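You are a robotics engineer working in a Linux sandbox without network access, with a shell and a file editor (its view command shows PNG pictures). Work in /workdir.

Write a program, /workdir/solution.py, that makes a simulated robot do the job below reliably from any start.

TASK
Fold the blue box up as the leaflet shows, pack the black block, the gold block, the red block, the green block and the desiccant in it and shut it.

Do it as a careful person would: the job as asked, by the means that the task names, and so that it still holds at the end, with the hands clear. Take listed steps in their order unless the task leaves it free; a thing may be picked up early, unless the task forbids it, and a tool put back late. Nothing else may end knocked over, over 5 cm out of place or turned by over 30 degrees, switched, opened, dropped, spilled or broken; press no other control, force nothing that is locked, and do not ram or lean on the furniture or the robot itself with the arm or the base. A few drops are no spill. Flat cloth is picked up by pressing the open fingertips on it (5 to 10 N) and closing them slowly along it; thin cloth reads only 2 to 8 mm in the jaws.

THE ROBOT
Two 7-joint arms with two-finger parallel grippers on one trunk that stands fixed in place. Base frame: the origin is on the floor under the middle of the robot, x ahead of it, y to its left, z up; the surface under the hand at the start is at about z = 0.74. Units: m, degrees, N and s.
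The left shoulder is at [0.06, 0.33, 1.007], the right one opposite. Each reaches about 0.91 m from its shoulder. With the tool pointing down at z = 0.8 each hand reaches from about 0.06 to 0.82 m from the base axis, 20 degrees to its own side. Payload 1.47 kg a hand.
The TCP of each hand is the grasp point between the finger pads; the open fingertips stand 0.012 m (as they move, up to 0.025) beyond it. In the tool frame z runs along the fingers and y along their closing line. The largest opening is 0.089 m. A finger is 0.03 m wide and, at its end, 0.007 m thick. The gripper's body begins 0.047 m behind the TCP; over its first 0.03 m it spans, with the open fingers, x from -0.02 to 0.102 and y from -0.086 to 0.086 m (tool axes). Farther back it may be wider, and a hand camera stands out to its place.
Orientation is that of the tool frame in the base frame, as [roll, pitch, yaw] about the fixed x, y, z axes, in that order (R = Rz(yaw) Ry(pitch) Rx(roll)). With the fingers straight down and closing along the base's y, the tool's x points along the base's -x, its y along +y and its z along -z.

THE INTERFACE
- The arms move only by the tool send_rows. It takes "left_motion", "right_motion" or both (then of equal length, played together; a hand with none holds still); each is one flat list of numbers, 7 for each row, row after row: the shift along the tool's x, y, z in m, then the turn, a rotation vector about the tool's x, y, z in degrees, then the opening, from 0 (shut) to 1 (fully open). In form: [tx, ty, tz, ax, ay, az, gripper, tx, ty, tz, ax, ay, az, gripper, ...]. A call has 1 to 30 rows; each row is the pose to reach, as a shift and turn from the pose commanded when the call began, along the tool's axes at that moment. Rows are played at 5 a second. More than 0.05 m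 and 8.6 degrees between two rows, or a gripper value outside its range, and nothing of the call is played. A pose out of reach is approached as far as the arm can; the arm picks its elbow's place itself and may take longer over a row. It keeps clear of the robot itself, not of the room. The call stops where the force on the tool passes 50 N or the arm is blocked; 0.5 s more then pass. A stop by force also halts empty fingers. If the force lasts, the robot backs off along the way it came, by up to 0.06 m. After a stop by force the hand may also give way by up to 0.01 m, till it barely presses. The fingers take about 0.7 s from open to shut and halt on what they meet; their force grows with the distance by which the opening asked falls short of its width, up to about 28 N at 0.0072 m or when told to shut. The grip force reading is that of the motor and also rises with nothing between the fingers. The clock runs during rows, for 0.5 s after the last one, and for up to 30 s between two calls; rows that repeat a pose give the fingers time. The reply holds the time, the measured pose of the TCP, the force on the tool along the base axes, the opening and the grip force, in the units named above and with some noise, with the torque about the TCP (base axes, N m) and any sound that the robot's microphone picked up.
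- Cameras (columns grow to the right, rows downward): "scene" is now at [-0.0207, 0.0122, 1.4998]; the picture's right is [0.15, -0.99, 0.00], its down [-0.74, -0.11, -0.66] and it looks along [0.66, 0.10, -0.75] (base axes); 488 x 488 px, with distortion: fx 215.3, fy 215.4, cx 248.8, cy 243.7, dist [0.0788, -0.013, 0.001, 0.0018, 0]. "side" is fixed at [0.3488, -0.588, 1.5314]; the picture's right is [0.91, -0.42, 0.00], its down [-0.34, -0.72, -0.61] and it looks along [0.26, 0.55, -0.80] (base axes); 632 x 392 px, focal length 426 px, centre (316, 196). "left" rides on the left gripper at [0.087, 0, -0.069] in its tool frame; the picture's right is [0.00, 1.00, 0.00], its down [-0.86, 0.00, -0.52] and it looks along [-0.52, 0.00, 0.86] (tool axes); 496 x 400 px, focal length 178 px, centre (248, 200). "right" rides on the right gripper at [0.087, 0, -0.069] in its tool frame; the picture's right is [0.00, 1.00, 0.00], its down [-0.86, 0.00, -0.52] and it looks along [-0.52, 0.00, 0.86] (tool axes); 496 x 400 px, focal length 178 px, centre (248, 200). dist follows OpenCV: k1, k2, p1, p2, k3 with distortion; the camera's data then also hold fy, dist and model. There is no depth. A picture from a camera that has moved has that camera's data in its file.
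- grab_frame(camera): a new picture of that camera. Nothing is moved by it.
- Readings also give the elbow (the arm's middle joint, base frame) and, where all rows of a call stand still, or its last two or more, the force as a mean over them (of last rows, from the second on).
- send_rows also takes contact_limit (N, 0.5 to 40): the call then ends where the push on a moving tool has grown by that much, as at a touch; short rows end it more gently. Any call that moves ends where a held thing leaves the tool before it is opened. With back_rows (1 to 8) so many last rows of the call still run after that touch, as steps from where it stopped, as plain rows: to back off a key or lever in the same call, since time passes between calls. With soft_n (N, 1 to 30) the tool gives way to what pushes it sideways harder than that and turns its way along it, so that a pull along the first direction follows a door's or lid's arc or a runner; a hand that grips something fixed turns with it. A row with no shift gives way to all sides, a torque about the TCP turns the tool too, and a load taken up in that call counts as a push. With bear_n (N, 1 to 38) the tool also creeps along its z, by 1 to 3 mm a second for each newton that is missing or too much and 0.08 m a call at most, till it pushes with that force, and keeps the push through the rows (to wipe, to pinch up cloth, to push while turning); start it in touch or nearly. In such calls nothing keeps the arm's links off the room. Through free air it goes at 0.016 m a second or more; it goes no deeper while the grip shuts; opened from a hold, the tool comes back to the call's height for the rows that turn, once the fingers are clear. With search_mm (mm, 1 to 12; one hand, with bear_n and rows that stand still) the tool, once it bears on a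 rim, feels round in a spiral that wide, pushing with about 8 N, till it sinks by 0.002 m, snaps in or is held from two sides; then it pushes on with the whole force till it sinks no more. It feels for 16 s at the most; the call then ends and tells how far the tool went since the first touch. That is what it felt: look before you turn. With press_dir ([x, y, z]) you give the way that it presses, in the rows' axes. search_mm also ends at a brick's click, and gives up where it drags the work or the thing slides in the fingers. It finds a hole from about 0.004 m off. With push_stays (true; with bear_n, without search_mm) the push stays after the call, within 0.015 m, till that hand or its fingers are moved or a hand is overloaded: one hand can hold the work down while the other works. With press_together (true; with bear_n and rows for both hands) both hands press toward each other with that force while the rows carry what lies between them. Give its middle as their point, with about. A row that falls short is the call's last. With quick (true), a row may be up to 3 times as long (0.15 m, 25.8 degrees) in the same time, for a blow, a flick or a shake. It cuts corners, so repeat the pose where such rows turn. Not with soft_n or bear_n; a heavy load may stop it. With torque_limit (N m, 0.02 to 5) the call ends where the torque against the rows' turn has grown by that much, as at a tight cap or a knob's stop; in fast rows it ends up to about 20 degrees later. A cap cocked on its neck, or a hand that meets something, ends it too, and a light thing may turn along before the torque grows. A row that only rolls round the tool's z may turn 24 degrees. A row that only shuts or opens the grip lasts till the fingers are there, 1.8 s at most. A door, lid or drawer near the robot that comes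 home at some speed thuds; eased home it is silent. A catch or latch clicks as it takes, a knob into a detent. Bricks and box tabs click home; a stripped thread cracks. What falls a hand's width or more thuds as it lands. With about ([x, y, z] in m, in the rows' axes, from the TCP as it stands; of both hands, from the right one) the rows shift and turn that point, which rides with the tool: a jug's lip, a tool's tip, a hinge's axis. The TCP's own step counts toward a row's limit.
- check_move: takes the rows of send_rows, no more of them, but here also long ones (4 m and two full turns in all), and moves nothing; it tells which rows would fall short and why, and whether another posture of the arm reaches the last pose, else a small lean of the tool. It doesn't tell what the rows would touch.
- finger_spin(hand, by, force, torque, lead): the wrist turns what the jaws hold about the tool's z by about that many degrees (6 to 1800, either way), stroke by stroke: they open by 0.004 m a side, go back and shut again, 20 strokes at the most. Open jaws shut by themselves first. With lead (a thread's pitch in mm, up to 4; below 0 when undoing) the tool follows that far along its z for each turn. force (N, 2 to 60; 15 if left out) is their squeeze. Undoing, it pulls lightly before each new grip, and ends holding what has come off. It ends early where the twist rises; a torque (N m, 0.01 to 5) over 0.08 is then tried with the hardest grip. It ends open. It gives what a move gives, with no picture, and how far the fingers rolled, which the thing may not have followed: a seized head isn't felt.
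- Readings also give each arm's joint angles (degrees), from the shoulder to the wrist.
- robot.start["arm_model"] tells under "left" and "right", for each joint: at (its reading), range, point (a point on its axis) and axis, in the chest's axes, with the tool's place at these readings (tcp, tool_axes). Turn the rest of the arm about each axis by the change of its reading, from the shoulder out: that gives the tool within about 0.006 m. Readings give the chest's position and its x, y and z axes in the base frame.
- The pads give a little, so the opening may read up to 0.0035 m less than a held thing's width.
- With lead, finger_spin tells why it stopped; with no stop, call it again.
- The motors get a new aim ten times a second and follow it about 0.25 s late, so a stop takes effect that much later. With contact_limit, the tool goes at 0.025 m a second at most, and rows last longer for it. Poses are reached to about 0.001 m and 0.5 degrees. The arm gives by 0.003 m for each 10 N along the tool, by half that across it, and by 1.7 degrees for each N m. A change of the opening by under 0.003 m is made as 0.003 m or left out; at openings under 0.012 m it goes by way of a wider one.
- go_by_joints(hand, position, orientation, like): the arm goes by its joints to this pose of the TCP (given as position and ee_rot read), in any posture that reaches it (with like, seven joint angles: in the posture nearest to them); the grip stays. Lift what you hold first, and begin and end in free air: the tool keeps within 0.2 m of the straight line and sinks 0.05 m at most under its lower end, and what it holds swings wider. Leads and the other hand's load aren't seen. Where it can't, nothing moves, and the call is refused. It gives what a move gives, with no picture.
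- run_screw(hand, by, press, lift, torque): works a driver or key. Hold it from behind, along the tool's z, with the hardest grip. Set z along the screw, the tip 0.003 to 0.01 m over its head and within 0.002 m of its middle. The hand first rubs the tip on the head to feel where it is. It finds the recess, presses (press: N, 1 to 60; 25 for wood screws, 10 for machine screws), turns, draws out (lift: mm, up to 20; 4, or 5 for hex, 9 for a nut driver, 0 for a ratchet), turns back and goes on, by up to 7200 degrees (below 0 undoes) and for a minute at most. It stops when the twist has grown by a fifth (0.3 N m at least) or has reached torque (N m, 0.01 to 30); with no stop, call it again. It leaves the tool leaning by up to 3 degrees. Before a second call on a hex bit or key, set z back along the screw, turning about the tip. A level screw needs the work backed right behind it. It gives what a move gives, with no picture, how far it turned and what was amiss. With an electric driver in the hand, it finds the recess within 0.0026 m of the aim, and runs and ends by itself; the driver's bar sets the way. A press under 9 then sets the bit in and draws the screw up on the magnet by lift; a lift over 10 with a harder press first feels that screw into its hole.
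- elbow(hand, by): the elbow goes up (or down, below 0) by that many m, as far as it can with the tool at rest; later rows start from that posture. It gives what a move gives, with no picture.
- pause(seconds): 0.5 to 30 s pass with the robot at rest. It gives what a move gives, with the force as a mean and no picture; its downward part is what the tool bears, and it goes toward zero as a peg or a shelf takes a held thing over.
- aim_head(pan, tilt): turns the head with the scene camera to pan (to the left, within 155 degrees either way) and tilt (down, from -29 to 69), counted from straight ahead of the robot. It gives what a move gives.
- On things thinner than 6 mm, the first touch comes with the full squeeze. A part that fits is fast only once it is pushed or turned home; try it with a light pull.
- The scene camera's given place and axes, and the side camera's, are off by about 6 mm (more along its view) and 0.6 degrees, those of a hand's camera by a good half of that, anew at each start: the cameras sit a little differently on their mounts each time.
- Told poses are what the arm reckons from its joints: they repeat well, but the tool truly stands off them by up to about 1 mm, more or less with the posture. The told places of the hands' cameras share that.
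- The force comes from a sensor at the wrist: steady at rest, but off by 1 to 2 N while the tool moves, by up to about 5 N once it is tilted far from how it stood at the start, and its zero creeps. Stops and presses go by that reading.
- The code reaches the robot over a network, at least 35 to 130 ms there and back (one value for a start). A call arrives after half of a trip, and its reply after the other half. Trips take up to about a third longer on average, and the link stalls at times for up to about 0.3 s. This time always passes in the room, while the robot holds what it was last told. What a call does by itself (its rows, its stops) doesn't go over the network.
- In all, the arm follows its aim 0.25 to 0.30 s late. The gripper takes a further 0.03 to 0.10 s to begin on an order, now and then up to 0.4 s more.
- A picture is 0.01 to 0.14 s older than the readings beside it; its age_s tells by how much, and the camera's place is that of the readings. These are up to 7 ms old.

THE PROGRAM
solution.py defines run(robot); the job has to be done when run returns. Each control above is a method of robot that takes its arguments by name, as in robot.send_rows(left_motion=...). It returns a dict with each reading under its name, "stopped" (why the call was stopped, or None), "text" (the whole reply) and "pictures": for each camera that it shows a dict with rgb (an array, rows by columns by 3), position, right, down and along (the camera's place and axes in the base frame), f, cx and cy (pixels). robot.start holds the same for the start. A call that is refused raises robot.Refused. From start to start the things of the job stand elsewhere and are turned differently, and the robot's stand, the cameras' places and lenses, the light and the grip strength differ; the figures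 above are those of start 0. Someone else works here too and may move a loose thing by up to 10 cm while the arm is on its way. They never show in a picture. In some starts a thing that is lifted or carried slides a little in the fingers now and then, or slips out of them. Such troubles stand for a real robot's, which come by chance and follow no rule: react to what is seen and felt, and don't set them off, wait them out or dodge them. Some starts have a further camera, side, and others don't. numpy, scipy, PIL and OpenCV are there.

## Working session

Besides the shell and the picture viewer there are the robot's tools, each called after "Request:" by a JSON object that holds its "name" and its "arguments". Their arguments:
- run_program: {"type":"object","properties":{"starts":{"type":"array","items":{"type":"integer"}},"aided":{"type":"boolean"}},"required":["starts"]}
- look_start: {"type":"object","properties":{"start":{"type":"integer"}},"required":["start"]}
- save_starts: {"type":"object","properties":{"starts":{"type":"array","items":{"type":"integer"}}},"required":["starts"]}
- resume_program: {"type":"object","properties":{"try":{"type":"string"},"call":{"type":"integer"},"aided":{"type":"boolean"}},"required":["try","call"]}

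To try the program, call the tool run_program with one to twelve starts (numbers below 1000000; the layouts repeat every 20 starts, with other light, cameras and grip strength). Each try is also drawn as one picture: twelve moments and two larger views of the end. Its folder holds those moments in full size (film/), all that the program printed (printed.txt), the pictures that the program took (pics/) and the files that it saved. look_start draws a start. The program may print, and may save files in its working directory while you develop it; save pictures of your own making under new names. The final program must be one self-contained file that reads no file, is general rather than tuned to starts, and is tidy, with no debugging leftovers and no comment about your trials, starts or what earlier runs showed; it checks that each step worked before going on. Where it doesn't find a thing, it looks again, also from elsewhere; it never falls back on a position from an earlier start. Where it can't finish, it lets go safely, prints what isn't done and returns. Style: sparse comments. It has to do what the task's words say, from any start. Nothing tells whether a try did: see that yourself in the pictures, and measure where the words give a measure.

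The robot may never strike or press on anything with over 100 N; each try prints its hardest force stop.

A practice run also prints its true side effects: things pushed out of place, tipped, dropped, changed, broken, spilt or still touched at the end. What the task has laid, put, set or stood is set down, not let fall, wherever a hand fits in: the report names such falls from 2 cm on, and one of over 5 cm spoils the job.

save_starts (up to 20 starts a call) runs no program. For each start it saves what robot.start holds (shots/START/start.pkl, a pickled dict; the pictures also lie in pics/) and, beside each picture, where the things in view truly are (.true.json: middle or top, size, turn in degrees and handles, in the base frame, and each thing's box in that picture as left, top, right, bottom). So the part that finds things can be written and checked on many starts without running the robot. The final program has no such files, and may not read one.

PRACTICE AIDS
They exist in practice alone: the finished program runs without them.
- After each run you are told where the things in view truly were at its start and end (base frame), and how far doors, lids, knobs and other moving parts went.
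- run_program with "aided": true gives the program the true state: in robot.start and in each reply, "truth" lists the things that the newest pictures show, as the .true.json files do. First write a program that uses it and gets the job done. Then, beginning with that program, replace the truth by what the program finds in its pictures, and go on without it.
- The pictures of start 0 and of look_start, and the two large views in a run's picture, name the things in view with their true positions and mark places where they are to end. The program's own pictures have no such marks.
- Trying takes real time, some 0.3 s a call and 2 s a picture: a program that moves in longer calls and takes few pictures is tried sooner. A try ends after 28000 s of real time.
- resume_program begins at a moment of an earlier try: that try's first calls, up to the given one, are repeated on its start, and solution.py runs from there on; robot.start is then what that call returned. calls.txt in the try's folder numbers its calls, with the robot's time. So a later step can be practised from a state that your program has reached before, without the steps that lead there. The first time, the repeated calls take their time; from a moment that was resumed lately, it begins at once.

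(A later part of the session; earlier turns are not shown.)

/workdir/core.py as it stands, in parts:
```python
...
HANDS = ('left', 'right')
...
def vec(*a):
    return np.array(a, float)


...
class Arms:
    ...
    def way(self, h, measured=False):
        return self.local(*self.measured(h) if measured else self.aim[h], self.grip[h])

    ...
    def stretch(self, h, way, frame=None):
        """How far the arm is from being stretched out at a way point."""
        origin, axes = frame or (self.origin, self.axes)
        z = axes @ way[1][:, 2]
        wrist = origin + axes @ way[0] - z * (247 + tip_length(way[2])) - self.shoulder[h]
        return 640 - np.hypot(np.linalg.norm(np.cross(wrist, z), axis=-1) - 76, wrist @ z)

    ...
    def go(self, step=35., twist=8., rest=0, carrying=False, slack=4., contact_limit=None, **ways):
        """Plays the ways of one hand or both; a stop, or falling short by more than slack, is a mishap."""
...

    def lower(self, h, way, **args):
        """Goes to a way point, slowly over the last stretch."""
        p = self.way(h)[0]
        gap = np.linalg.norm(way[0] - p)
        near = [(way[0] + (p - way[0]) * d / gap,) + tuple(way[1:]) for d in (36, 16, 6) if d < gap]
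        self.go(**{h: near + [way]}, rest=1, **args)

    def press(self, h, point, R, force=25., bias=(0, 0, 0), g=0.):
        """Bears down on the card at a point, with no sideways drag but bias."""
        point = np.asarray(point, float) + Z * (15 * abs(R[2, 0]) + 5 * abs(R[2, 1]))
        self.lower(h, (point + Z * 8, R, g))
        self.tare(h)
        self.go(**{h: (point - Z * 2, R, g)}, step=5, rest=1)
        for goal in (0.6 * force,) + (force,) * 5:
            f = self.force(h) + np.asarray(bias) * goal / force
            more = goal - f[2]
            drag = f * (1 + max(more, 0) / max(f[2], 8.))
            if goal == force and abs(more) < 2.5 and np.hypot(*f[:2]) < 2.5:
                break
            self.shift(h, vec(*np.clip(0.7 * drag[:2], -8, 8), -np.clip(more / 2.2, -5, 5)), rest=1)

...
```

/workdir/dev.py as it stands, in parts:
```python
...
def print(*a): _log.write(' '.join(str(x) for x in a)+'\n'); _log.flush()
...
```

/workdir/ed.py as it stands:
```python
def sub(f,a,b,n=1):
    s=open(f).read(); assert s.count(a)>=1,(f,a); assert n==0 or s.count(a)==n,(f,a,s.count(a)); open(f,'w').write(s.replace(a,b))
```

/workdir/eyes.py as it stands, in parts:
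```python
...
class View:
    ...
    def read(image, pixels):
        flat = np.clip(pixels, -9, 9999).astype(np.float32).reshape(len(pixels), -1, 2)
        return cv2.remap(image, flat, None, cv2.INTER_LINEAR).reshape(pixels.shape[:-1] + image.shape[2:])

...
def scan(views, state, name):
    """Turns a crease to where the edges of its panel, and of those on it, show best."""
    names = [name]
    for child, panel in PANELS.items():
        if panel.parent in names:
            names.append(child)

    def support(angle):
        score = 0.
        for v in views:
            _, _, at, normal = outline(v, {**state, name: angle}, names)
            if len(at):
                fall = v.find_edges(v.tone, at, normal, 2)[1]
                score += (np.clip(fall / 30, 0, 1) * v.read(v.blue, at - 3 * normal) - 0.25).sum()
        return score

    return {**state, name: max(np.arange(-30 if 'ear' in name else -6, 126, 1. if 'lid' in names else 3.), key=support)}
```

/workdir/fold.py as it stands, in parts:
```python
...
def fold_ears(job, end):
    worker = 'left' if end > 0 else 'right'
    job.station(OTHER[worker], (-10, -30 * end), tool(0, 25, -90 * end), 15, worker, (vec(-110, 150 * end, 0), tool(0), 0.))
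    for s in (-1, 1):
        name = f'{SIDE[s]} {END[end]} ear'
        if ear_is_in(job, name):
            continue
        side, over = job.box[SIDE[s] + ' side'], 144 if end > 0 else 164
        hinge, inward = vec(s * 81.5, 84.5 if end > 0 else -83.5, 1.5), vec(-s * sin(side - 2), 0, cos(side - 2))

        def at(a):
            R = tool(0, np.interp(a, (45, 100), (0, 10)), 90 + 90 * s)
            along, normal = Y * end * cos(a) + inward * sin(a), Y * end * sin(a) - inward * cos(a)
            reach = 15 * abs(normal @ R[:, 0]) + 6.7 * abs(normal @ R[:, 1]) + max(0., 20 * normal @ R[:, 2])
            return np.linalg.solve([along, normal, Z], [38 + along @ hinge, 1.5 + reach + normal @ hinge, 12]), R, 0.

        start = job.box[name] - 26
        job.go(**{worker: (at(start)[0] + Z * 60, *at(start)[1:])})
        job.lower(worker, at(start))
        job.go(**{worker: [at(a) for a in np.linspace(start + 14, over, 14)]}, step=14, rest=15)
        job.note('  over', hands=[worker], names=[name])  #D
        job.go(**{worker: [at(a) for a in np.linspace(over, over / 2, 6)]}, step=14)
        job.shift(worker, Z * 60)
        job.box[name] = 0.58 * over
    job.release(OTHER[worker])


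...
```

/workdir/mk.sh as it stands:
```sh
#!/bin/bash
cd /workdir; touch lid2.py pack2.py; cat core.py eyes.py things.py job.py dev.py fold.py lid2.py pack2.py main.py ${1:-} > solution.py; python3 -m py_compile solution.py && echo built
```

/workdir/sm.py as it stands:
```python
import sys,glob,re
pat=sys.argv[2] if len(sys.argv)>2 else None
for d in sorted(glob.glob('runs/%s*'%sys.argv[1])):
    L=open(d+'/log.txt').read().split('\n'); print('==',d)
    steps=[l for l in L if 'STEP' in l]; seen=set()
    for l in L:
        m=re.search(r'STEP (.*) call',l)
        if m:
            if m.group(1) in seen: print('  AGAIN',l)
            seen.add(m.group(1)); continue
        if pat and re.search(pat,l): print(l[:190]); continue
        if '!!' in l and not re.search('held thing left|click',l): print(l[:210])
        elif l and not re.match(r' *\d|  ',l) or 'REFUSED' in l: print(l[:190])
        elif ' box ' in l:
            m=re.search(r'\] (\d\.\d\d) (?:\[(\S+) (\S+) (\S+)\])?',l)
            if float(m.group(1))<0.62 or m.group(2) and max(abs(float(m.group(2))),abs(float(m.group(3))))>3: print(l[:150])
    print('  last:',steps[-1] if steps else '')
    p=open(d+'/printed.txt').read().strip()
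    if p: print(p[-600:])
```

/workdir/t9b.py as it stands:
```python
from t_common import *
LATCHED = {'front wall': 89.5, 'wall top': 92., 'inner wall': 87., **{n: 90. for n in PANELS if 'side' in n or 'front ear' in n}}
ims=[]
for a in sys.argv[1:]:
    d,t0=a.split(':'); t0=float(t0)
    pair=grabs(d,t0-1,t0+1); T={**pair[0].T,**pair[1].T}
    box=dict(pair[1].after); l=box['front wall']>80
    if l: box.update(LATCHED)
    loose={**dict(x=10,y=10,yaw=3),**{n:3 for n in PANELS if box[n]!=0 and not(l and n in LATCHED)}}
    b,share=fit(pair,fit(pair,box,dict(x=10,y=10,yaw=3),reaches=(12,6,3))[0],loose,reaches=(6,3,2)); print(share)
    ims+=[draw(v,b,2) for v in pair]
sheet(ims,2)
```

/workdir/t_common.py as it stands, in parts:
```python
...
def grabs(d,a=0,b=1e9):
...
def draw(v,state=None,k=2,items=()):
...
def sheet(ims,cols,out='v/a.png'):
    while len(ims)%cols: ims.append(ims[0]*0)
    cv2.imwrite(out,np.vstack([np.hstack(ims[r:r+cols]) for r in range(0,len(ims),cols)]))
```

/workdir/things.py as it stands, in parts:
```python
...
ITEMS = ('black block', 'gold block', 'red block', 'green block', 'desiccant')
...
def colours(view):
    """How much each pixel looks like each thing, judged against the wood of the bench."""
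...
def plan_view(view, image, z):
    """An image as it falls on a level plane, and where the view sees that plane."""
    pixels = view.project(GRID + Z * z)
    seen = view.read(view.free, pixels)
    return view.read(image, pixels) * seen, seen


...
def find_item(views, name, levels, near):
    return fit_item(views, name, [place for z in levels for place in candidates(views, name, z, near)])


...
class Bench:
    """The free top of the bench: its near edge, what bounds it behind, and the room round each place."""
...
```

```bash
cd /workdir; python3 sm.py 060 | cut -c1-200; for s in 41 4016; do grep -B6 -A8 "force" runs/060_start$s/log.txt | cut -c1-220; done
```

```text
== runs/060_start1004
The box is folded, packed and shut.
  last: 752.2 STEP shutting the lid call 499 real 1497 cpu 31
== runs/060_start2017
  AGAIN 113.8 STEP making room call 72 real 214 cpu 9
465.8  box [546 -85 -1.8] 0.44 
760.5  box [545 -91 -1.7] 0.55  FBE=92/
785.9  box [545 -89 -2.1] 0.58  BW=89/ lid=63/ FW=88/ NW=88/
The box is folded, packed and shut.
  last: 785.9 STEP shutting the lid call 505 real 1536 cpu 35
== runs/060_start3010
451.0  box [452 13.3 0.3] 0.53  NBE=94/
779.9  box [453 13.0 0.6] 0.60  BW=89/ lid=62/ FW=88/ NW=88/
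The box is folded, packed and shut.
  last: 779.9 STEP shutting the lid call 505 real 1547 cpu 33
== runs/060_start38
 33.2  box [497 -4.2 11.9] 0.54 
432.0  box [498 -26 -1.4] 0.53  lid=17/
The box is folded, packed and shut.
  last: 735.3 STEP shutting the lid call 491 real 1482 cpu 33
== runs/060_start39
 34.6  box [527 65 -11.5] 0.53 
 44.6  box [527 65 -11.2] 0.51 
The box is folded, packed and shut.
  last: 755.6 STEP shutting the lid call 493 real 1506 cpu 32
== runs/060_start4016
   !! 225.6 ['stopped in row 5 (left hand): the force on the tool passed its limit at 54 N (the readings are from after the stop); the commanded pose is now the measured one']
folding the front ears: stopped in row 5 (left hand): the force on the tool passed its limit at 54 N (the readings are from after the stop); the commanded pose is now the measured one
  AGAIN 230.9 STEP folding the front ears call 153 real 424 cpu 12
484.5  box [418 135 0.4] 0.61 
The box is folded, packed and shut.
  last: 811.8 STEP shutting the lid call 516 real 1547 cpu 33
== runs/060_start41
   !! 202.8 ['stopped in row 5 (left hand): the force on the tool passed its limit at 56 N (the readings are from after the stop); the commanded pose is now the measured one']
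folding the front ears: stopped in row 5 (left hand): the force on the tool passed its limit at 56 N (the readings are from after the stop); the commanded pose is now the measured one
  AGAIN 208.1 STEP folding the front ears call 147 real 400 cpu 11
469.7  box [380 162 -3.8] 0.46  NBE=93/
511.2  box [380 160 -3.8] 0.58 
The box is folded, packed and shut.
  last: 803.8 STEP shutting the lid call 520 real 1588 cpu 35
== runs/060_start42
442.5  box [486 -151 -1.6] 0.61 
768.4  box [489 -152 -1.9] 0.56  BW=89/ lid=63/ FW=88/ NW=88/
The box is folded, packed and shut.
  last: 768.4 STEP shutting the lid call 498 real 1523 cpu 33
== runs/060_start45
The box is folded, packed and shut.
  last: 806.5 STEP shutting the lid call 498 real 1566 cpu 30
== runs/060_start49
123.0  box [499 43 -0.4] 0.59 
189.2  box [496 46 0.4] 0.60 
196.2  box [496 47 0.6] 0.61 
  AGAIN 216.7 STEP folding the front ears call 148 real 410 cpu 13
229.3  box [497 46 0.7] 0.60 
306.4  box [500 47 0.1] 0.59 
396.9  box [502 45 -0.6] 0.55 
468.2  box [502 45 -0.6] 0.51 
554.4  box [504 40 -1.1] 0.60 
The box is folded, packed and shut.
  last: 782.1 STEP shutting the lid call 516 real 1556 cpu 38
== runs/060_start51
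459.7  box [409 -63 -1.3] 0.54  NBE=93/
503.3  box [409 -64 -1.4] 0.54 
781.8  box [408 -63 -1.3] 0.58  BW=90/ lid=63/ FW=88/ NW=88/
The box is folded, packed and shut.
  last: 781.8 STEP shutting the lid call 513 real 1522 cpu 33
== runs/060_start53
The box is folded, packed and shut.
  last: 801.2 STEP shutting the lid call 506 real 1584 cpu 31
166.3  box [377 161 -2.8] 0.82  FS=93/ FFE=16/ FBE=-36/
166.3 STEP folding the front ears call 118 real 316 cpu 10
171.2 unwind left [0.8 -26 7.6] [-3.5 9.9 0.2 111 0.1 59 -94]
177.8  box [377 161 -2.8] 0.79  FS=89/
186.6  box [376 159 -2.9] 0.68 
196.9   over l[-46 65 11.9] F[0.5 0.3 0.2] w0
   !! 202.8 ['stopped in row 5 (left hand): the force on the tool passed its limit at 56 N (the readings are from after the stop); the commanded pose is now the measured one']
folding the front ears: stopped in row 5 (left hand): the force on the tool passed its limit at 56 N (the readings are from after the stop); the commanded pose is now the measured one
208.1  box [379 161 -3.4] 0.82  FS=81/ FFE=-18/ NS=81/ NFE=85/
208.1 STEP folding the front ears call 147 real 400 cpu 11
208.1 room [379 161 -3.4] 0.9 [382 161 0.0] 0.1 edge 212.0
213.6 unwind left [-12.5 -28 20] [-4.1 10.0 0.7 111 -0.2 60 -5.9]
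216.4  box [379 160 -3.3] 0.80 
224.4  box [379 159 -3.2] 0.64 
237.7   over l[47 64 12.7] F[-0.4 0.2 0.2] w0
247.0  box [378 160 -3.3] 0.87  FS=88/ FFE=87/
189.0  box [413 134 0.4] 0.81  FS=92/ FFE=16/ FBE=-31/
189.0 STEP folding the front ears call 125 real 344 cpu 10
194.1 unwind left [1.6 -18.4 9.9] [-3.8 9.7 0.5 111 -0.3 59 -93]
200.8  box [413 135 0.5] 0.83  FS=88/
208.7  box [413 135 0.5] 0.79 
219.4   over l[-46 63 12.8] F[0.9 0.9 0.2] w0
   !! 225.6 ['stopped in row 5 (left hand): the force on the tool passed its limit at 54 N (the readings are from after the stop); the commanded pose is now the measured one']
folding the front ears: stopped in row 5 (left hand): the force on the tool passed its limit at 54 N (the readings are from after the stop); the commanded pose is now the measured one
230.9  box [415 134 0.2] 0.88  FS=78/ FFE=-24/ FBE=-27/ NS=81/ NFE=84/
230.9 STEP folding the front ears call 153 real 424 cpu 12
230.9 room [415 134 0.2] 0.1 [412 134 0.0] 0.1 edge 272.0
236.5 unwind left [-14.2 -21 25] [-3.9 9.8 0.5 111 0.1 59 -2.8]
239.4  box [416 135 0.4] 0.86  NFE=80/
247.5  box [416 135 0.5] 0.80 
259.3   over l[47 64 12.3] F[-0.7 0.3 0.7] w0
268.5  box [415 134 0.3] 0.85  FS=86/ FFE=83/ NFE=85/
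```

```bash
cd /workdir && sed -n 1,62p runs/060_start49/log.txt | cut -c1-170; grep -h "STEP folding the front ears" -B1 runs/060*/log.txt | grep " box" | cut -c1-120
```

```text
  6.0 unwind left [80 -21 -60] [-4.8 8.0 1.6 108 -0.3 65 -93]
 11.2 unwind right [82 -25 -51] [-5.9 7.8 2.6 107 -0.3 66 -93]
 24.4 survey 0.88 [1.8 0.9 -0.1 0.0 -0.4 0.3] [-0.7 -0.5 0.7 -0.1 -0.1 0.8]
    black 0.63 [793 244] 
    gold  0.80 [732 112] 
    red b 0.98 [758 -264] 
    green 0.99 [720 13.2] 
    desic 0.94 [738 -128] 
 24.4 STEP folding the near side call 16 real 44 cpu 5
 33.8  box [575 145 -10.6] 0.79 
 43.5  box [573 147 -10.4] 0.81 
 48.6   floor -0.1 [0.3 2.7]
 56.8   lift [47 0.1] [19.3 12.7] 0:19 2:11 8:14 17:14 26:16
 68.7   lift [45 -0.0] [16.1 7.2] 6:17 13:13 19:16 29:17 40:14 54:12
 79.0   over l[-29 -1.4 22] F[-5.3 0.5 10.0] w32
 94.5  box [575 145 -11.5] 0.87  NS=92/ NFE=102/ NBE=-33/
 94.5 STEP making room call 65 real 183 cpu 6
 94.5 room [575 145 -11.5] 80.7 [498 45 0.0] 5.4 edge 368.0
102.1  box [574 147 -11.3] 0.68 
109.8   slid r[-129 -161 22] F[-0.2 0.3 4.7] w3
115.9  box [498 42 -0.5] 0.82 
115.9 room [498 42 -0.5] 2.6 [508 12.2 0.0] 0.7 edge 368.0
115.9 STEP folding the far side call 77 real 218 cpu 9
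123.0  box [499 43 -0.4] 0.59 
133.3  box [501 45 -0.5] 0.65 
140.1   floor -1.2 [0.5 3.9]
146.5   lift [45 1.7] [13.6 0.4] 3:14 11:13 19:13 26:12
157.7   lift [45 6.1] [13.4 1.3] 15:13 23:13 32:14 40:12 48:10 53:9
166.1   over l[33 -0.0 23] F[7.6 -0.0 11.4] w33
180.2  box [497 44 0.6] 0.79  FS=88/ FFE=-18/ FBE=-20/
180.2 STEP folding the front ears call 124 real 338 cpu 11
189.2  box [496 46 0.4] 0.60 
196.2  box [496 47 0.6] 0.61 
207.6   over l[45 63 12.8] F[-0.1 -0.1 0.4] w0
216.7  box [497 45 0.5] 0.83  FFE=79/ NFE=-32/
216.7 STEP folding the front ears call 148 real 410 cpu 13
216.7 room [497 45 0.5] 3.1 [498 35 0.0] 1.0 edge 368.0
221.3  box [496 45 0.6] 0.62 
229.3  box [497 46 0.7] 0.60 
239.9   over l[-45 64 12.1] F[0.3 0.2 0.4] w0
248.5  box [498 44 -0.1] 0.86  NS=87/ NFE=84/
248.5 STEP folding the back ears call 172 real 476 cpu 15
252.3  box [500 44 -0.3] 0.75 
259.1  box [499 43 -0.1] 0.64 
270.3   over r[-55 -52 12.3] F[0.5 -0.1 0.3] w0
283.9   over r[56 -52 11.5] F[-0.0 0.2 0.1] w0
292.4  box [499 44 -0.2] 0.84  FBE=95/ NBE=95/
292.4 STEP rolling the front wall call 201 real 573 cpu 17
296.6  box [498 45 -0.2] 0.72 
306.4  box [500 47 0.1] 0.59 
312.0   floor -0.1 [-0.1 2.7]
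320.6   lift [51 0.4] [5.4 4.0] 0:5 7:9 16:9 25:10 35:10 45:8
331.0   lift [51 1.5] [9.7 1.7] 18:10 26:11 36:10 46:10 53:6
334.6   grip l[0.1 135 31] F[0.8 2.0 3.0] w3
341.2   up l[0.5 85 80] F[-4.4 3.5 12.6] w3
355.1   roll165 l[0.1 74 56] F[0.4 0.4 2.5] w46
357.5   roll195 l[0.3 67 39] F[-0.9 -0.3 2.9] w45
   !! 360.7 ['stopped in row 3 (left hand): the held thing left the tool; the commanded pose is now the measured one']
361.5   roll225 l[0.6 71 29] F[0.5 -0.5 4.1] w35
365.5   pinch l[-0.2 83 6.6] F[-1.0 -0.9 0.4] w9
   !! 370.5 ['heard: click, click']
373.5   seat l[0.6 79 51] F[-10.3 4.2 25] w0
178.8  box [539 -83 -0.8] 0.87  FS=90/ FFE=-31/ FBE=-29/
200.5  box [540 -81 -1.9] 0.82  FS=89/ FFE=-22/ FBE=-20/
176.3  box [447 15.8 1.1] 0.84  FS=89/ FFE=-22/ FBE=-22/
170.9  box [498 -26 -1.1] 0.84  FS=86/ FFE=-13/ FBE=-13/ NFE=-8/
177.4  box [497 28 1.5] 0.84  FS=88/ FFE=-20/ FBE=-19/
189.0  box [413 134 0.4] 0.81  FS=92/ FFE=16/ FBE=-31/
230.9  box [415 134 0.2] 0.88  FS=78/ FFE=-24/ FBE=-27/ NS=81/ NFE=84/
166.3  box [377 161 -2.8] 0.82  FS=93/ FFE=16/ FBE=-36/
208.1  box [379 161 -3.4] 0.82  FS=81/ FFE=-18/ NS=81/ NFE=85/
167.0  box [484 -145 -1.2] 0.88  FS=89/ FFE=-23/ FBE=-21/ NFE=-11/
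188.6  box [426 153 0.6] 0.85  FS=91/ FFE=-29/ FBE=-29/
180.2  box [497 44 0.6] 0.79  FS=88/ FFE=-18/ FBE=-20/
216.7  box [497 45 0.5] 0.83  FFE=79/ NFE=-32/
185.1  box [405 -63 -1.1] 0.83  FS=90/ FFE=-29/ FBE=-27/
186.0  box [437 -60 -1.5] 0.86  FS=89/ FFE=-23/ FBE=-20/
```

```bash
cd /workdir && python3 t9b.py 060_start41:166.3 060_start49:468.2
```

```text
0.8327868852459016
0.5146198830409356
```

View /workdir/v/a.png

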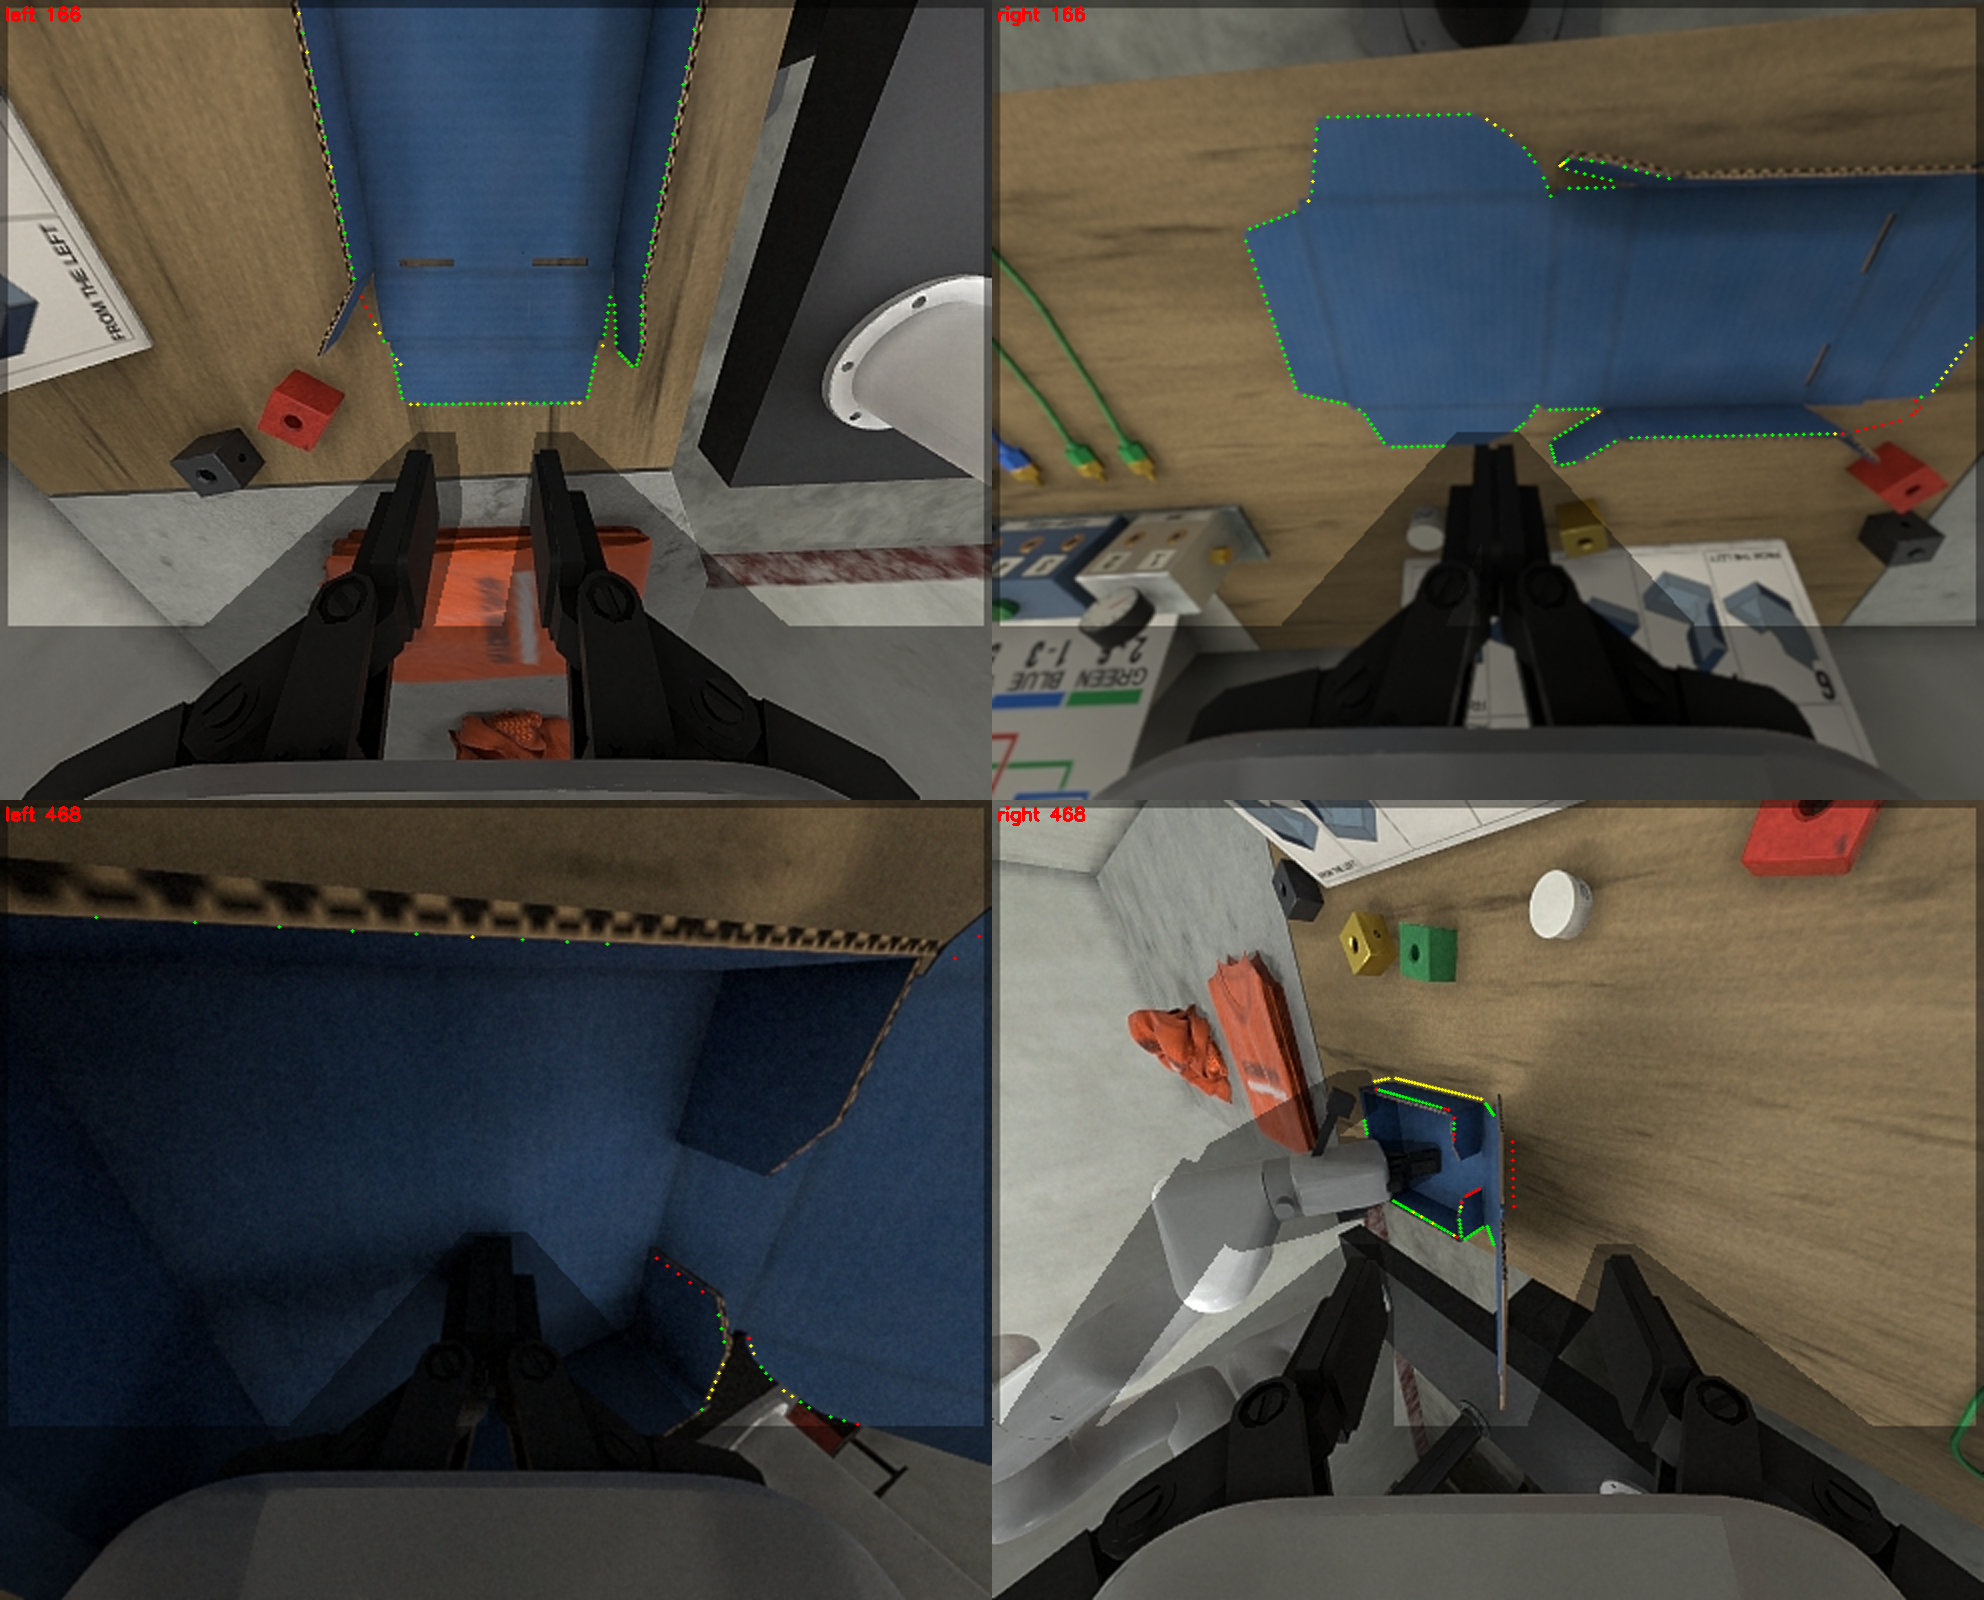

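```bash
cd /workdir && python3 - <<'E'
from ed import sub
sub('eyes.py', """    return {**state, name: max(np.arange(-30 if 'ear' in name else -6, 126, 1. if 'lid' in names else 3.), key=support)}
""", """    low, high = (-45, 6 if state[name] < 0 else 126) if 'ear' in name else (-6, 126)
    return {**state, name: max(np.arange(low, high, 1. if 'lid' in names else 3.), key=support)}
""")
sub('fold.py', "start = job.box[name] - 26", "start = min(job.box[name], -34) - 24")
sub('fold.py', "np.linspace(start + 14, over, 14)", "np.linspace(start + 14, over, 15)")
s=open('core.py').read()
a=s.index('    def lower('); b=s.index('    def press(')
s=s[:a]+'''    def lower(self, h, way):
        """Goes to a way point, feeling for anything in the way over the last stretch."""
        back = self.way(h)[0] - way[0]
        self.go(**{h: (way[0] + back * 50 / max(np.linalg.norm(back), 50), *way[1:])})
        self.go(**{h: way}, step=10, rest=1, contact_limit=15)

'''+s[b:]
open('core.py','w').write(s)
E
grep -n "lower(" core.py job.py fold.py lid2.py pack2.py; grep -h "  down" runs/060*/log.txt | awk '{print $3}' | sort | uniq -c; grep -h "  carried" runs/060*/log.txt | awk '{print $NF}' | sort | uniq -c; awk '/STEP packing the black/{p=1} /STEP turning/{p=0} p' runs/060_start39/log.txt | cut -c1-150
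```

```text
core.py:255:    def lower(self, h, way):
core.py:264:        self.lower(h, (point + Z * 8, R, g))
fold.py:59:    job.lower(h, grip)
fold.py:98:        self.job.lower(self.h, self.at(r, 6))
fold.py:181:        job.lower(worker, flap.poke(job.box[name] - 25))
fold.py:206:        job.lower(worker, at(start))
lid2.py:71:    job.lower('right', at(rest, 118, 0.8))
lid2.py:94:    job.lower('right', at(0, 26, 0.9))
lid2.py:175:    job.lower('right', press(a0 - 6))
     14 -2.5
     39 -5
      6 -7.5
      1 0
      1 w35
     11 w36
     48 w42
553.5 STEP packing the black block call 366 real 1155 cpu 25
    black 0.80 [714 179] 
559.3   plan left [4.7 33 15.0 26 5.2 1.3 87]
    black 1.00 [716 179] 
    black 1.00 [716 180] 
572.0   grip l[219 152 18.4] F[-0.2 0.1 -4.7] w42
577.0   carried l[40 32 78] F[-0.1 -0.1 -4.8] w42
583.6   down -5 l[47 31 19.4] F[1.3 0.7 5.4] w42
590.6  box [502 27 0.7] 0.85 
    black 1.00 [545 59] 
590.6 STEP packing the gold block call 391 real 1216 cpu 26
590.6   plan right [2.9 1.0 25 26 0.4 8.0 91]
    gold  0.97 [713 -178] 
    gold  0.97 [714 -178] 
603.5   grip r[213 -206 17.9] F[-0.2 0.3 -0.1] w42
608.9   carried r[41 -36 80] F[-0.4 0.0 -4.8] w42
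615.4   down -2.5 r[49 -38 21] F[1.3 -0.2 5.2] w42
622.4  box [501 27 0.8] 0.85 
    black 1.00 [545 59] 
    gold  1.00 [546 -10.2] 
622.4 STEP packing the red block call 411 real 1273 cpu 27
622.4   plan left [-19.8 -12.0 40 26 -1.2 -20 118]
    red b 1.00 [789 193] 
    red b 0.96 [789 193] 
634.4   grip l[297 161 18.4] F[-0.0 -0.1 -4.5] w42
639.8   carried l[-3.2 31 78] F[0.0 0.0 -4.1] w42
646.3   down -5 l[4.2 31 19.6] F[1.5 0.2 6.4] w42
653.7  box [501 27 0.7] 0.85 
    black 1.00 [545 59] 
    gold  1.00 [546 -10.1] 
    red b 1.00 [498 58] 
653.7 STEP packing the green block call 432 real 1323 cpu 27
653.7   plan right [2.9 -19.4 30 26 0.6 8.0 66]
    green 1.00 [741 -50] 
    green 0.86 [741 -50] 
666.7   grip r[244 -82 17.7] F[-0.1 0.1 -0.2] w42
672.3   carried r[-5.0 -39 79] F[0.1 -0.0 -4.5] w42
678.9   down -5 r[1.7 -38 19.5] F[0.1 0.2 5.4] w42
685.8  box [502 27 0.8] 0.85 
    black 1.00 [545 59] 
    gold  1.00 [546 -10.4] 
    red b 1.00 [498 58] 
    green 1.00 [499 -11.0] 
685.8 STEP packing the desiccant call 453 real 1371 cpu 28
685.8   plan right [9.2 -20 15.0 26 6.0 8.0 189]
    desic 1.00 [633 -297] 
    desic 1.00 [633 -296] 
697.9   grip r[129 -325 14.4] F[0.1 -0.4 0.0] w36
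705.1   carried r[-49 -4.4 75] F[0.1 0.1 -0.1] w36
710.9   down -2.5 r[-45 -3.6 17.1] F[-0.9 -1.3 4.0] w36
717.5  box [502 27 0.7] 0.84 
    black 1.00 [545 59] 
    gold  1.00 [546 -10.2] 
    red b 1.00 [498 58] 
    green 1.00 [499 -10.8] 
    desic 1.00 [454 23] 
```

```bash
cd /workdir && ./mk.sh; cat st.py | head -50; ls old old/058; cat last.sh; grep -n "STEP" runs/060_start39/log.txt; head -5 runs/060_start39/calls.txt; grep -h "  plan" runs/060*/log.txt | awk '{print $4,$5,$6,$7,$8,$9,$10}' | tr -d '[]' | sort -n | head -12
```

```text
built
def park(h):
    return (vec(20, 260 if h == 'left' else -260, 170), tool(0), 1)

def pack(A):
    A.travel(170, left=park('left'), right=park('right')); A.snap('side', 'left', 'right')
    P = {n: (A.axes.T @ (vec(*A.T[n]['centre']) * 1000 - A.origin), A.T[n]['yaw'] - A.T['blue box']['yaw'] + 180, 0) for n in ITEMS}
    for n in ITEMS:
        p, yaw, _ = P.pop(n)
        plan = plan_carry(A, n, p, yaw, box_solids(8, 0) + [x for k, v in P.items() for x in item_solids(k, *v)])[0]
        h, (p, R), path, g = plan['hand'], plan['grasp'], plan['path'], plan['opening']
        print(n, h, fm(plan['note']))
        if abs(A.way(OTHER[h])[0][1]) < 250: A.go(**{OTHER[h]: park(OTHER[h])})
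        A.go(**{h: [(vec(*p[:2], 130), R, g), (p + Z * 75,)]}, rest=1); A.tare(h)
        A.lower(h, (p, R, g)); A.go(**{h: (None, None, 0)}, rest=2)
        A.go(**{h: path[:5]}, carrying=True, rest=2)
        A.lower(h, (path[5][0] + Z * 2, path[5][1])); A.go(**{h: (path[6][0] + Z * 2,)}, step=5); A.go(**{h: (path[6][0] - Z * 1.5,)}, rest=1)
        A.go(**{h: (None, None, (SIZES[n][0] + 9) / STROKE)}, rest=1); A.shift(h, Z * 80); A.snap(h)
        print('   at', fm(A.axes.T @ (vec(*A.T[n]['centre']) * 1000 - A.origin)), A.T[n]['yaw'] - A.T['blue box']['yaw'] + 180)
        P[n] = (SLOTS[n], 0, 3)
    A.show('packed')

def run(robot):
    A = Dev(robot); A.snap('side', 'scene'); A.truth(); A.show('start')
    shut2(A)
old:
058
059
core.py
dev.py
lid.py
pack.py
st.py
steps.py

old/058:
core.py
dev.py
eyes.py
fold.py
job.py
lid2.py
main.py
pack2.py
things.py
#!/bin/bash
d=$(ls -d runs/* | tail -1); echo $d; cat $d/log.txt | sed "$2"; f=$(ls $d/pics/*.png | grep -v /000 | tail -12); [ -n "$f" ] && python3 mont.py v/a.png 4 ${1:-0.7} $f
9: 24.5 STEP folding the near side call 16 real 45 cpu 6
17: 92.5 STEP making room call 62 real 179 cpu 8
23:113.1 STEP folding the far side call 74 real 213 cpu 10
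31:177.4 STEP folding the front ears call 121 real 339 cpu 11
37:224.9 STEP folding the back ears call 151 real 434 cpu 13
43:266.1 STEP rolling the front wall call 179 real 524 cpu 14
59:354.5 STEP raising the back wall call 243 real 725 cpu 15
69:428.2 STEP bending the far wing call 288 real 896 cpu 19
75:471.9 STEP bending the near wing call 314 real 986 cpu 21
81:512.2 STEP bending the flap call 340 real 1067 cpu 23
87:553.5 STEP packing the black block call 366 real 1155 cpu 25
97:590.6 STEP packing the gold block call 391 real 1216 cpu 26
107:622.4 STEP packing the red block call 411 real 1273 cpu 27
118:653.7 STEP packing the green block call 432 real 1323 cpu 27
130:685.8 STEP packing the desiccant call 453 real 1371 cpu 28
143:717.5 STEP turning the lid over call 474 real 1426 cpu 29
152:755.6 STEP shutting the lid call 493 real 1506 cpu 32
1 4.0 s send_rows
2 5.3 s go_by_joints
3 8.5 s send_rows
4 11.4 s go_by_joints
5 12.2 s send_rows
-24 -39 35 12.0 2.3 -23 93
-19.8 -12.0 40 26 -1.2 -20 118
2.0 -8.1 25 26 -0.4 8.0 82
2.0 26 25 26 -0.3 8.0 82
2.3 0.0 30 26 -0.0 8.0 144
2.8 -15.5 25 26 0.4 8.0 57
2.8 -36 25 26 0.4 8.0 207
2.9 -19.4 30 26 0.6 8.0 66
2.9 -21 30 26 0.6 8.0 67
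2.9 1.0 25 26 0.4 8.0 91
3.0 -5.5 30 26 0.6 8.0 230
3.3 -36 30 26 1.0 8.0 127
```

```bash
cd /workdir && grep -n "plan .* \[-[12]" runs/0[56]*/log.txt | cut -c1-120; cat > t12.py <<'E'
from t_common import *
d=sys.argv[1]
G=grabs(d,0,30); box=G[-1].after
views=[v for v in G if v.name in HANDS][-6:]
items={}
for n in ITEMS:
    p,y,s=find_item(views,n,[box['z']],vec(box['x'],box['y'],box['z'])); items[n]=(p,y)
B=Bench(views,box,items)
print([(int(y),int(w)) for y,w in zip(B.ys,B.wall) if -100<y<450 and y%20==0])
ims=[draw(v,None,1) for v in views[:4]]+[draw(v,None,1) for v in grabs(d,float(sys.argv[2]),float(sys.argv[3]))[:2]]
sheet(ims,3)
E
python3 t12.py 060_start39 623 634; cp v/a.png v/b.png;  grep -n -A5 "STEP packing the black" runs/060_start4016/log.txt | cut -c1-100
```

```text
runs/059_start30/log.txt:109:638.8   plan left [-12.0 95 5.0 18.0 6.0 -13.3 68]
runs/059_start36/log.txt:97:612.0   plan left [-13.9 -37 40 12.0 -1.2 -13.3 106]
runs/060_start39/log.txt:108:622.4   plan left [-19.8 -12.0 40 26 -1.2 -20 118]
runs/060_start4016/log.txt:99:593.7   plan left [-24 -39 35 12.0 2.3 -23 93]
[(-80, 796), (-60, 780), (-40, 796), (-20, 796), (0, 796), (20, 796), (40, 796), (60, 796), (80, 796), (100, 796), (120, 796), (140, 936), (160, 968), (180, 980), (200, 988), (220, 988), (240, 992), (260, 992), (280, 992), (300, 2000), (320, 2000), (340, 2000), (360, 2000), (380, 2000), (400, 2000), (420, 2000), (440, 2000)]
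98:593.7 STEP packing the black block call 388 real 1198 cpu 26
99-593.7   plan left [-24 -39 35 12.0 2.3 -23 93]
100-600.6 unwind left [16.2 -18.1 -3.8] [-3.6 9.7 0.1 111 0.0 59 -2.6]
101-    black 1.00 [788 305] 
102-    black 0.79 [788 305] 
103-612.3   grip l[380 161 18.7] F[0.3 0.2 0.0] w42
```

View /workdir/v/b.png

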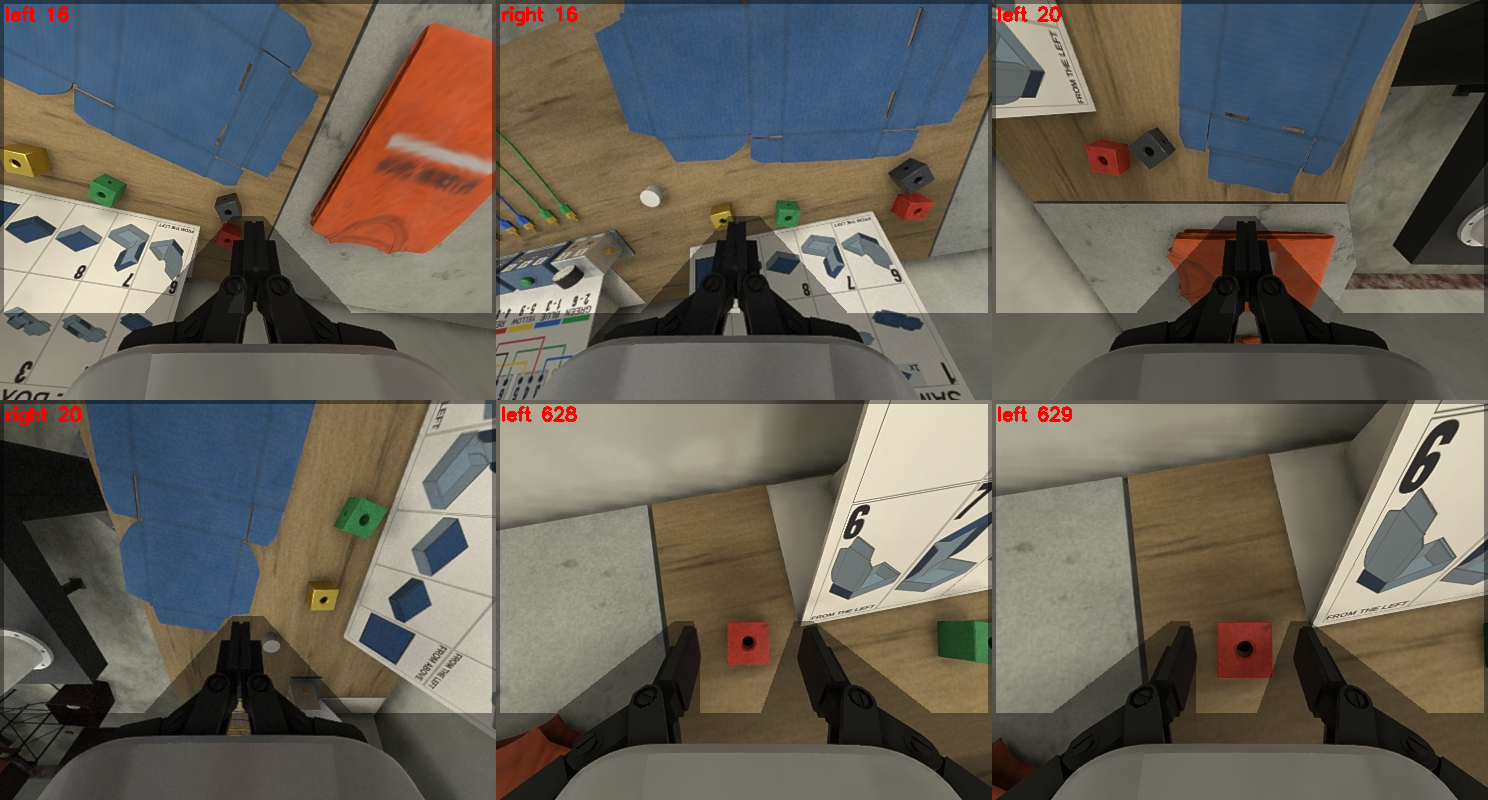

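```bash
cd /workdir && cat > t13.py <<'E'
from t_common import *
exec(open('job.py').read()+open('pack2.py').read())
d=sys.argv[1]; name=sys.argv[2]; t=float(sys.argv[3])
G=grabs(d,0,26); box=G[-1].after
views=[v for v in G if v.name in HANDS][-6:]
print([round(v.t) for v in views])
items={}
for n in ITEMS:
    p,y,s=find_item(views,n,[box['z']],vec(box['x'],box['y'],box['z'])); items[n]=(p,y)
B=Bench(views,box,items)
print([(int(y),int(w)) for y,w in zip(B.ys,B.wall) if abs(y-items[name][0][1])<80])
wood = np.max([plan_view(v, cv2.erode(colours(v)['wood'], np.ones((2, 2))), box['z'])[0] for v in views], 0)
im=cv2.cvtColor(np.uint8(wood*255),cv2.COLOR_GRAY2BGR)
for j,w in enumerate(B.wall):
    if w<1040: im[int((w-100)/4),j]=(0,0,255)
cv2.imwrite('v/a%s.png'%sys.argv[4],cv2.resize(im[::-1,::-1],None,fx=2,fy=2,interpolation=0))
E
python3 t13.py 060_start39 'red block' 622 1;python3 t13.py 060_start4016 'black block' 622 2; python3 t13.py 059_start30 'black block' 622 3; python3 t13.py 059_start36 'black block' 622 4; python3 - <<'E'
import cv2,numpy as np
I=[cv2.imread('/workdir/v/a%d.png'%i) for i in (1,2,3,4)]
cv2.imwrite('/workdir/v/a.png',np.vstack([np.hstack(I[:2]),np.hstack(I[2:])]))
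E
```

```text
[16, 16, 20, 20, 24, 24]
[(116, 796), (120, 796), (124, 796), (128, 796), (132, 884), (136, 884), (140, 936), (144, 956), (148, 960), (152, 960), (156, 964), (160, 968), (164, 968), (168, 972), (172, 976), (176, 980), (180, 980), (184, 984), (188, 988), (192, 988), (196, 988), (200, 988), (204, 988), (208, 988), (212, 988), (216, 988), (220, 988), (224, 988), (228, 992), (232, 992), (236, 992), (240, 992), (244, 992), (248, 992), (252, 992), (256, 992), (260, 992), (264, 992), (268, 992), (272, 992)]
[15, 15, 20, 20, 24, 24]
[(228, 700), (232, 700), (236, 700), (240, 700), (244, 700), (248, 700), (252, 700), (256, 704), (260, 712), (264, 728), (268, 740), (272, 804), (276, 812), (280, 816), (284, 820), (288, 820), (292, 824), (296, 824), (300, 824), (304, 824), (308, 824), (312, 824), (316, 824), (320, 820), (324, 820), (328, 816), (332, 816), (336, 816), (340, 816), (344, 816), (348, 816), (352, 816), (356, 820), (360, 896), (364, 896), (368, 896), (372, 896), (376, 896), (380, 896), (384, 896)]
[15, 15, 19, 19, 24, 24]
[(164, 696), (168, 700), (172, 712), (176, 724), (180, 736), (184, 748), (188, 760), (192, 776), (196, 788), (200, 800), (204, 816), (208, 824), (212, 836), (216, 848), (220, 864), (224, 876), (228, 888), (232, 892), (236, 892), (240, 892), (244, 892), (248, 892), (252, 892), (256, 892), (260, 892), (264, 892), (268, 892), (272, 712), (276, 704), (280, 700), (284, 700), (288, 476), (292, 2000), (296, 2000), (300, 2000), (304, 2000), (308, 2000), (312, 2000), (316, 2000), (320, 2000)]
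[15, 15, 20, 20, 24, 24]
[(220, 696), (224, 696), (228, 696), (232, 700), (236, 700), (240, 700), (244, 700), (248, 700), (252, 700), (256, 708), (260, 720), (264, 736), (268, 804), (272, 812), (276, 816), (280, 816), (284, 820), (288, 820), (292, 824), (296, 824), (300, 824), (304, 824), (308, 824), (312, 820), (316, 820), (320, 816), (324, 816), (328, 816), (332, 816), (336, 816), (340, 816), (344, 816), (348, 816), (352, 892), (356, 892), (360, 892), (364, 892), (368, 892), (372, 892), (376, 892)]
```

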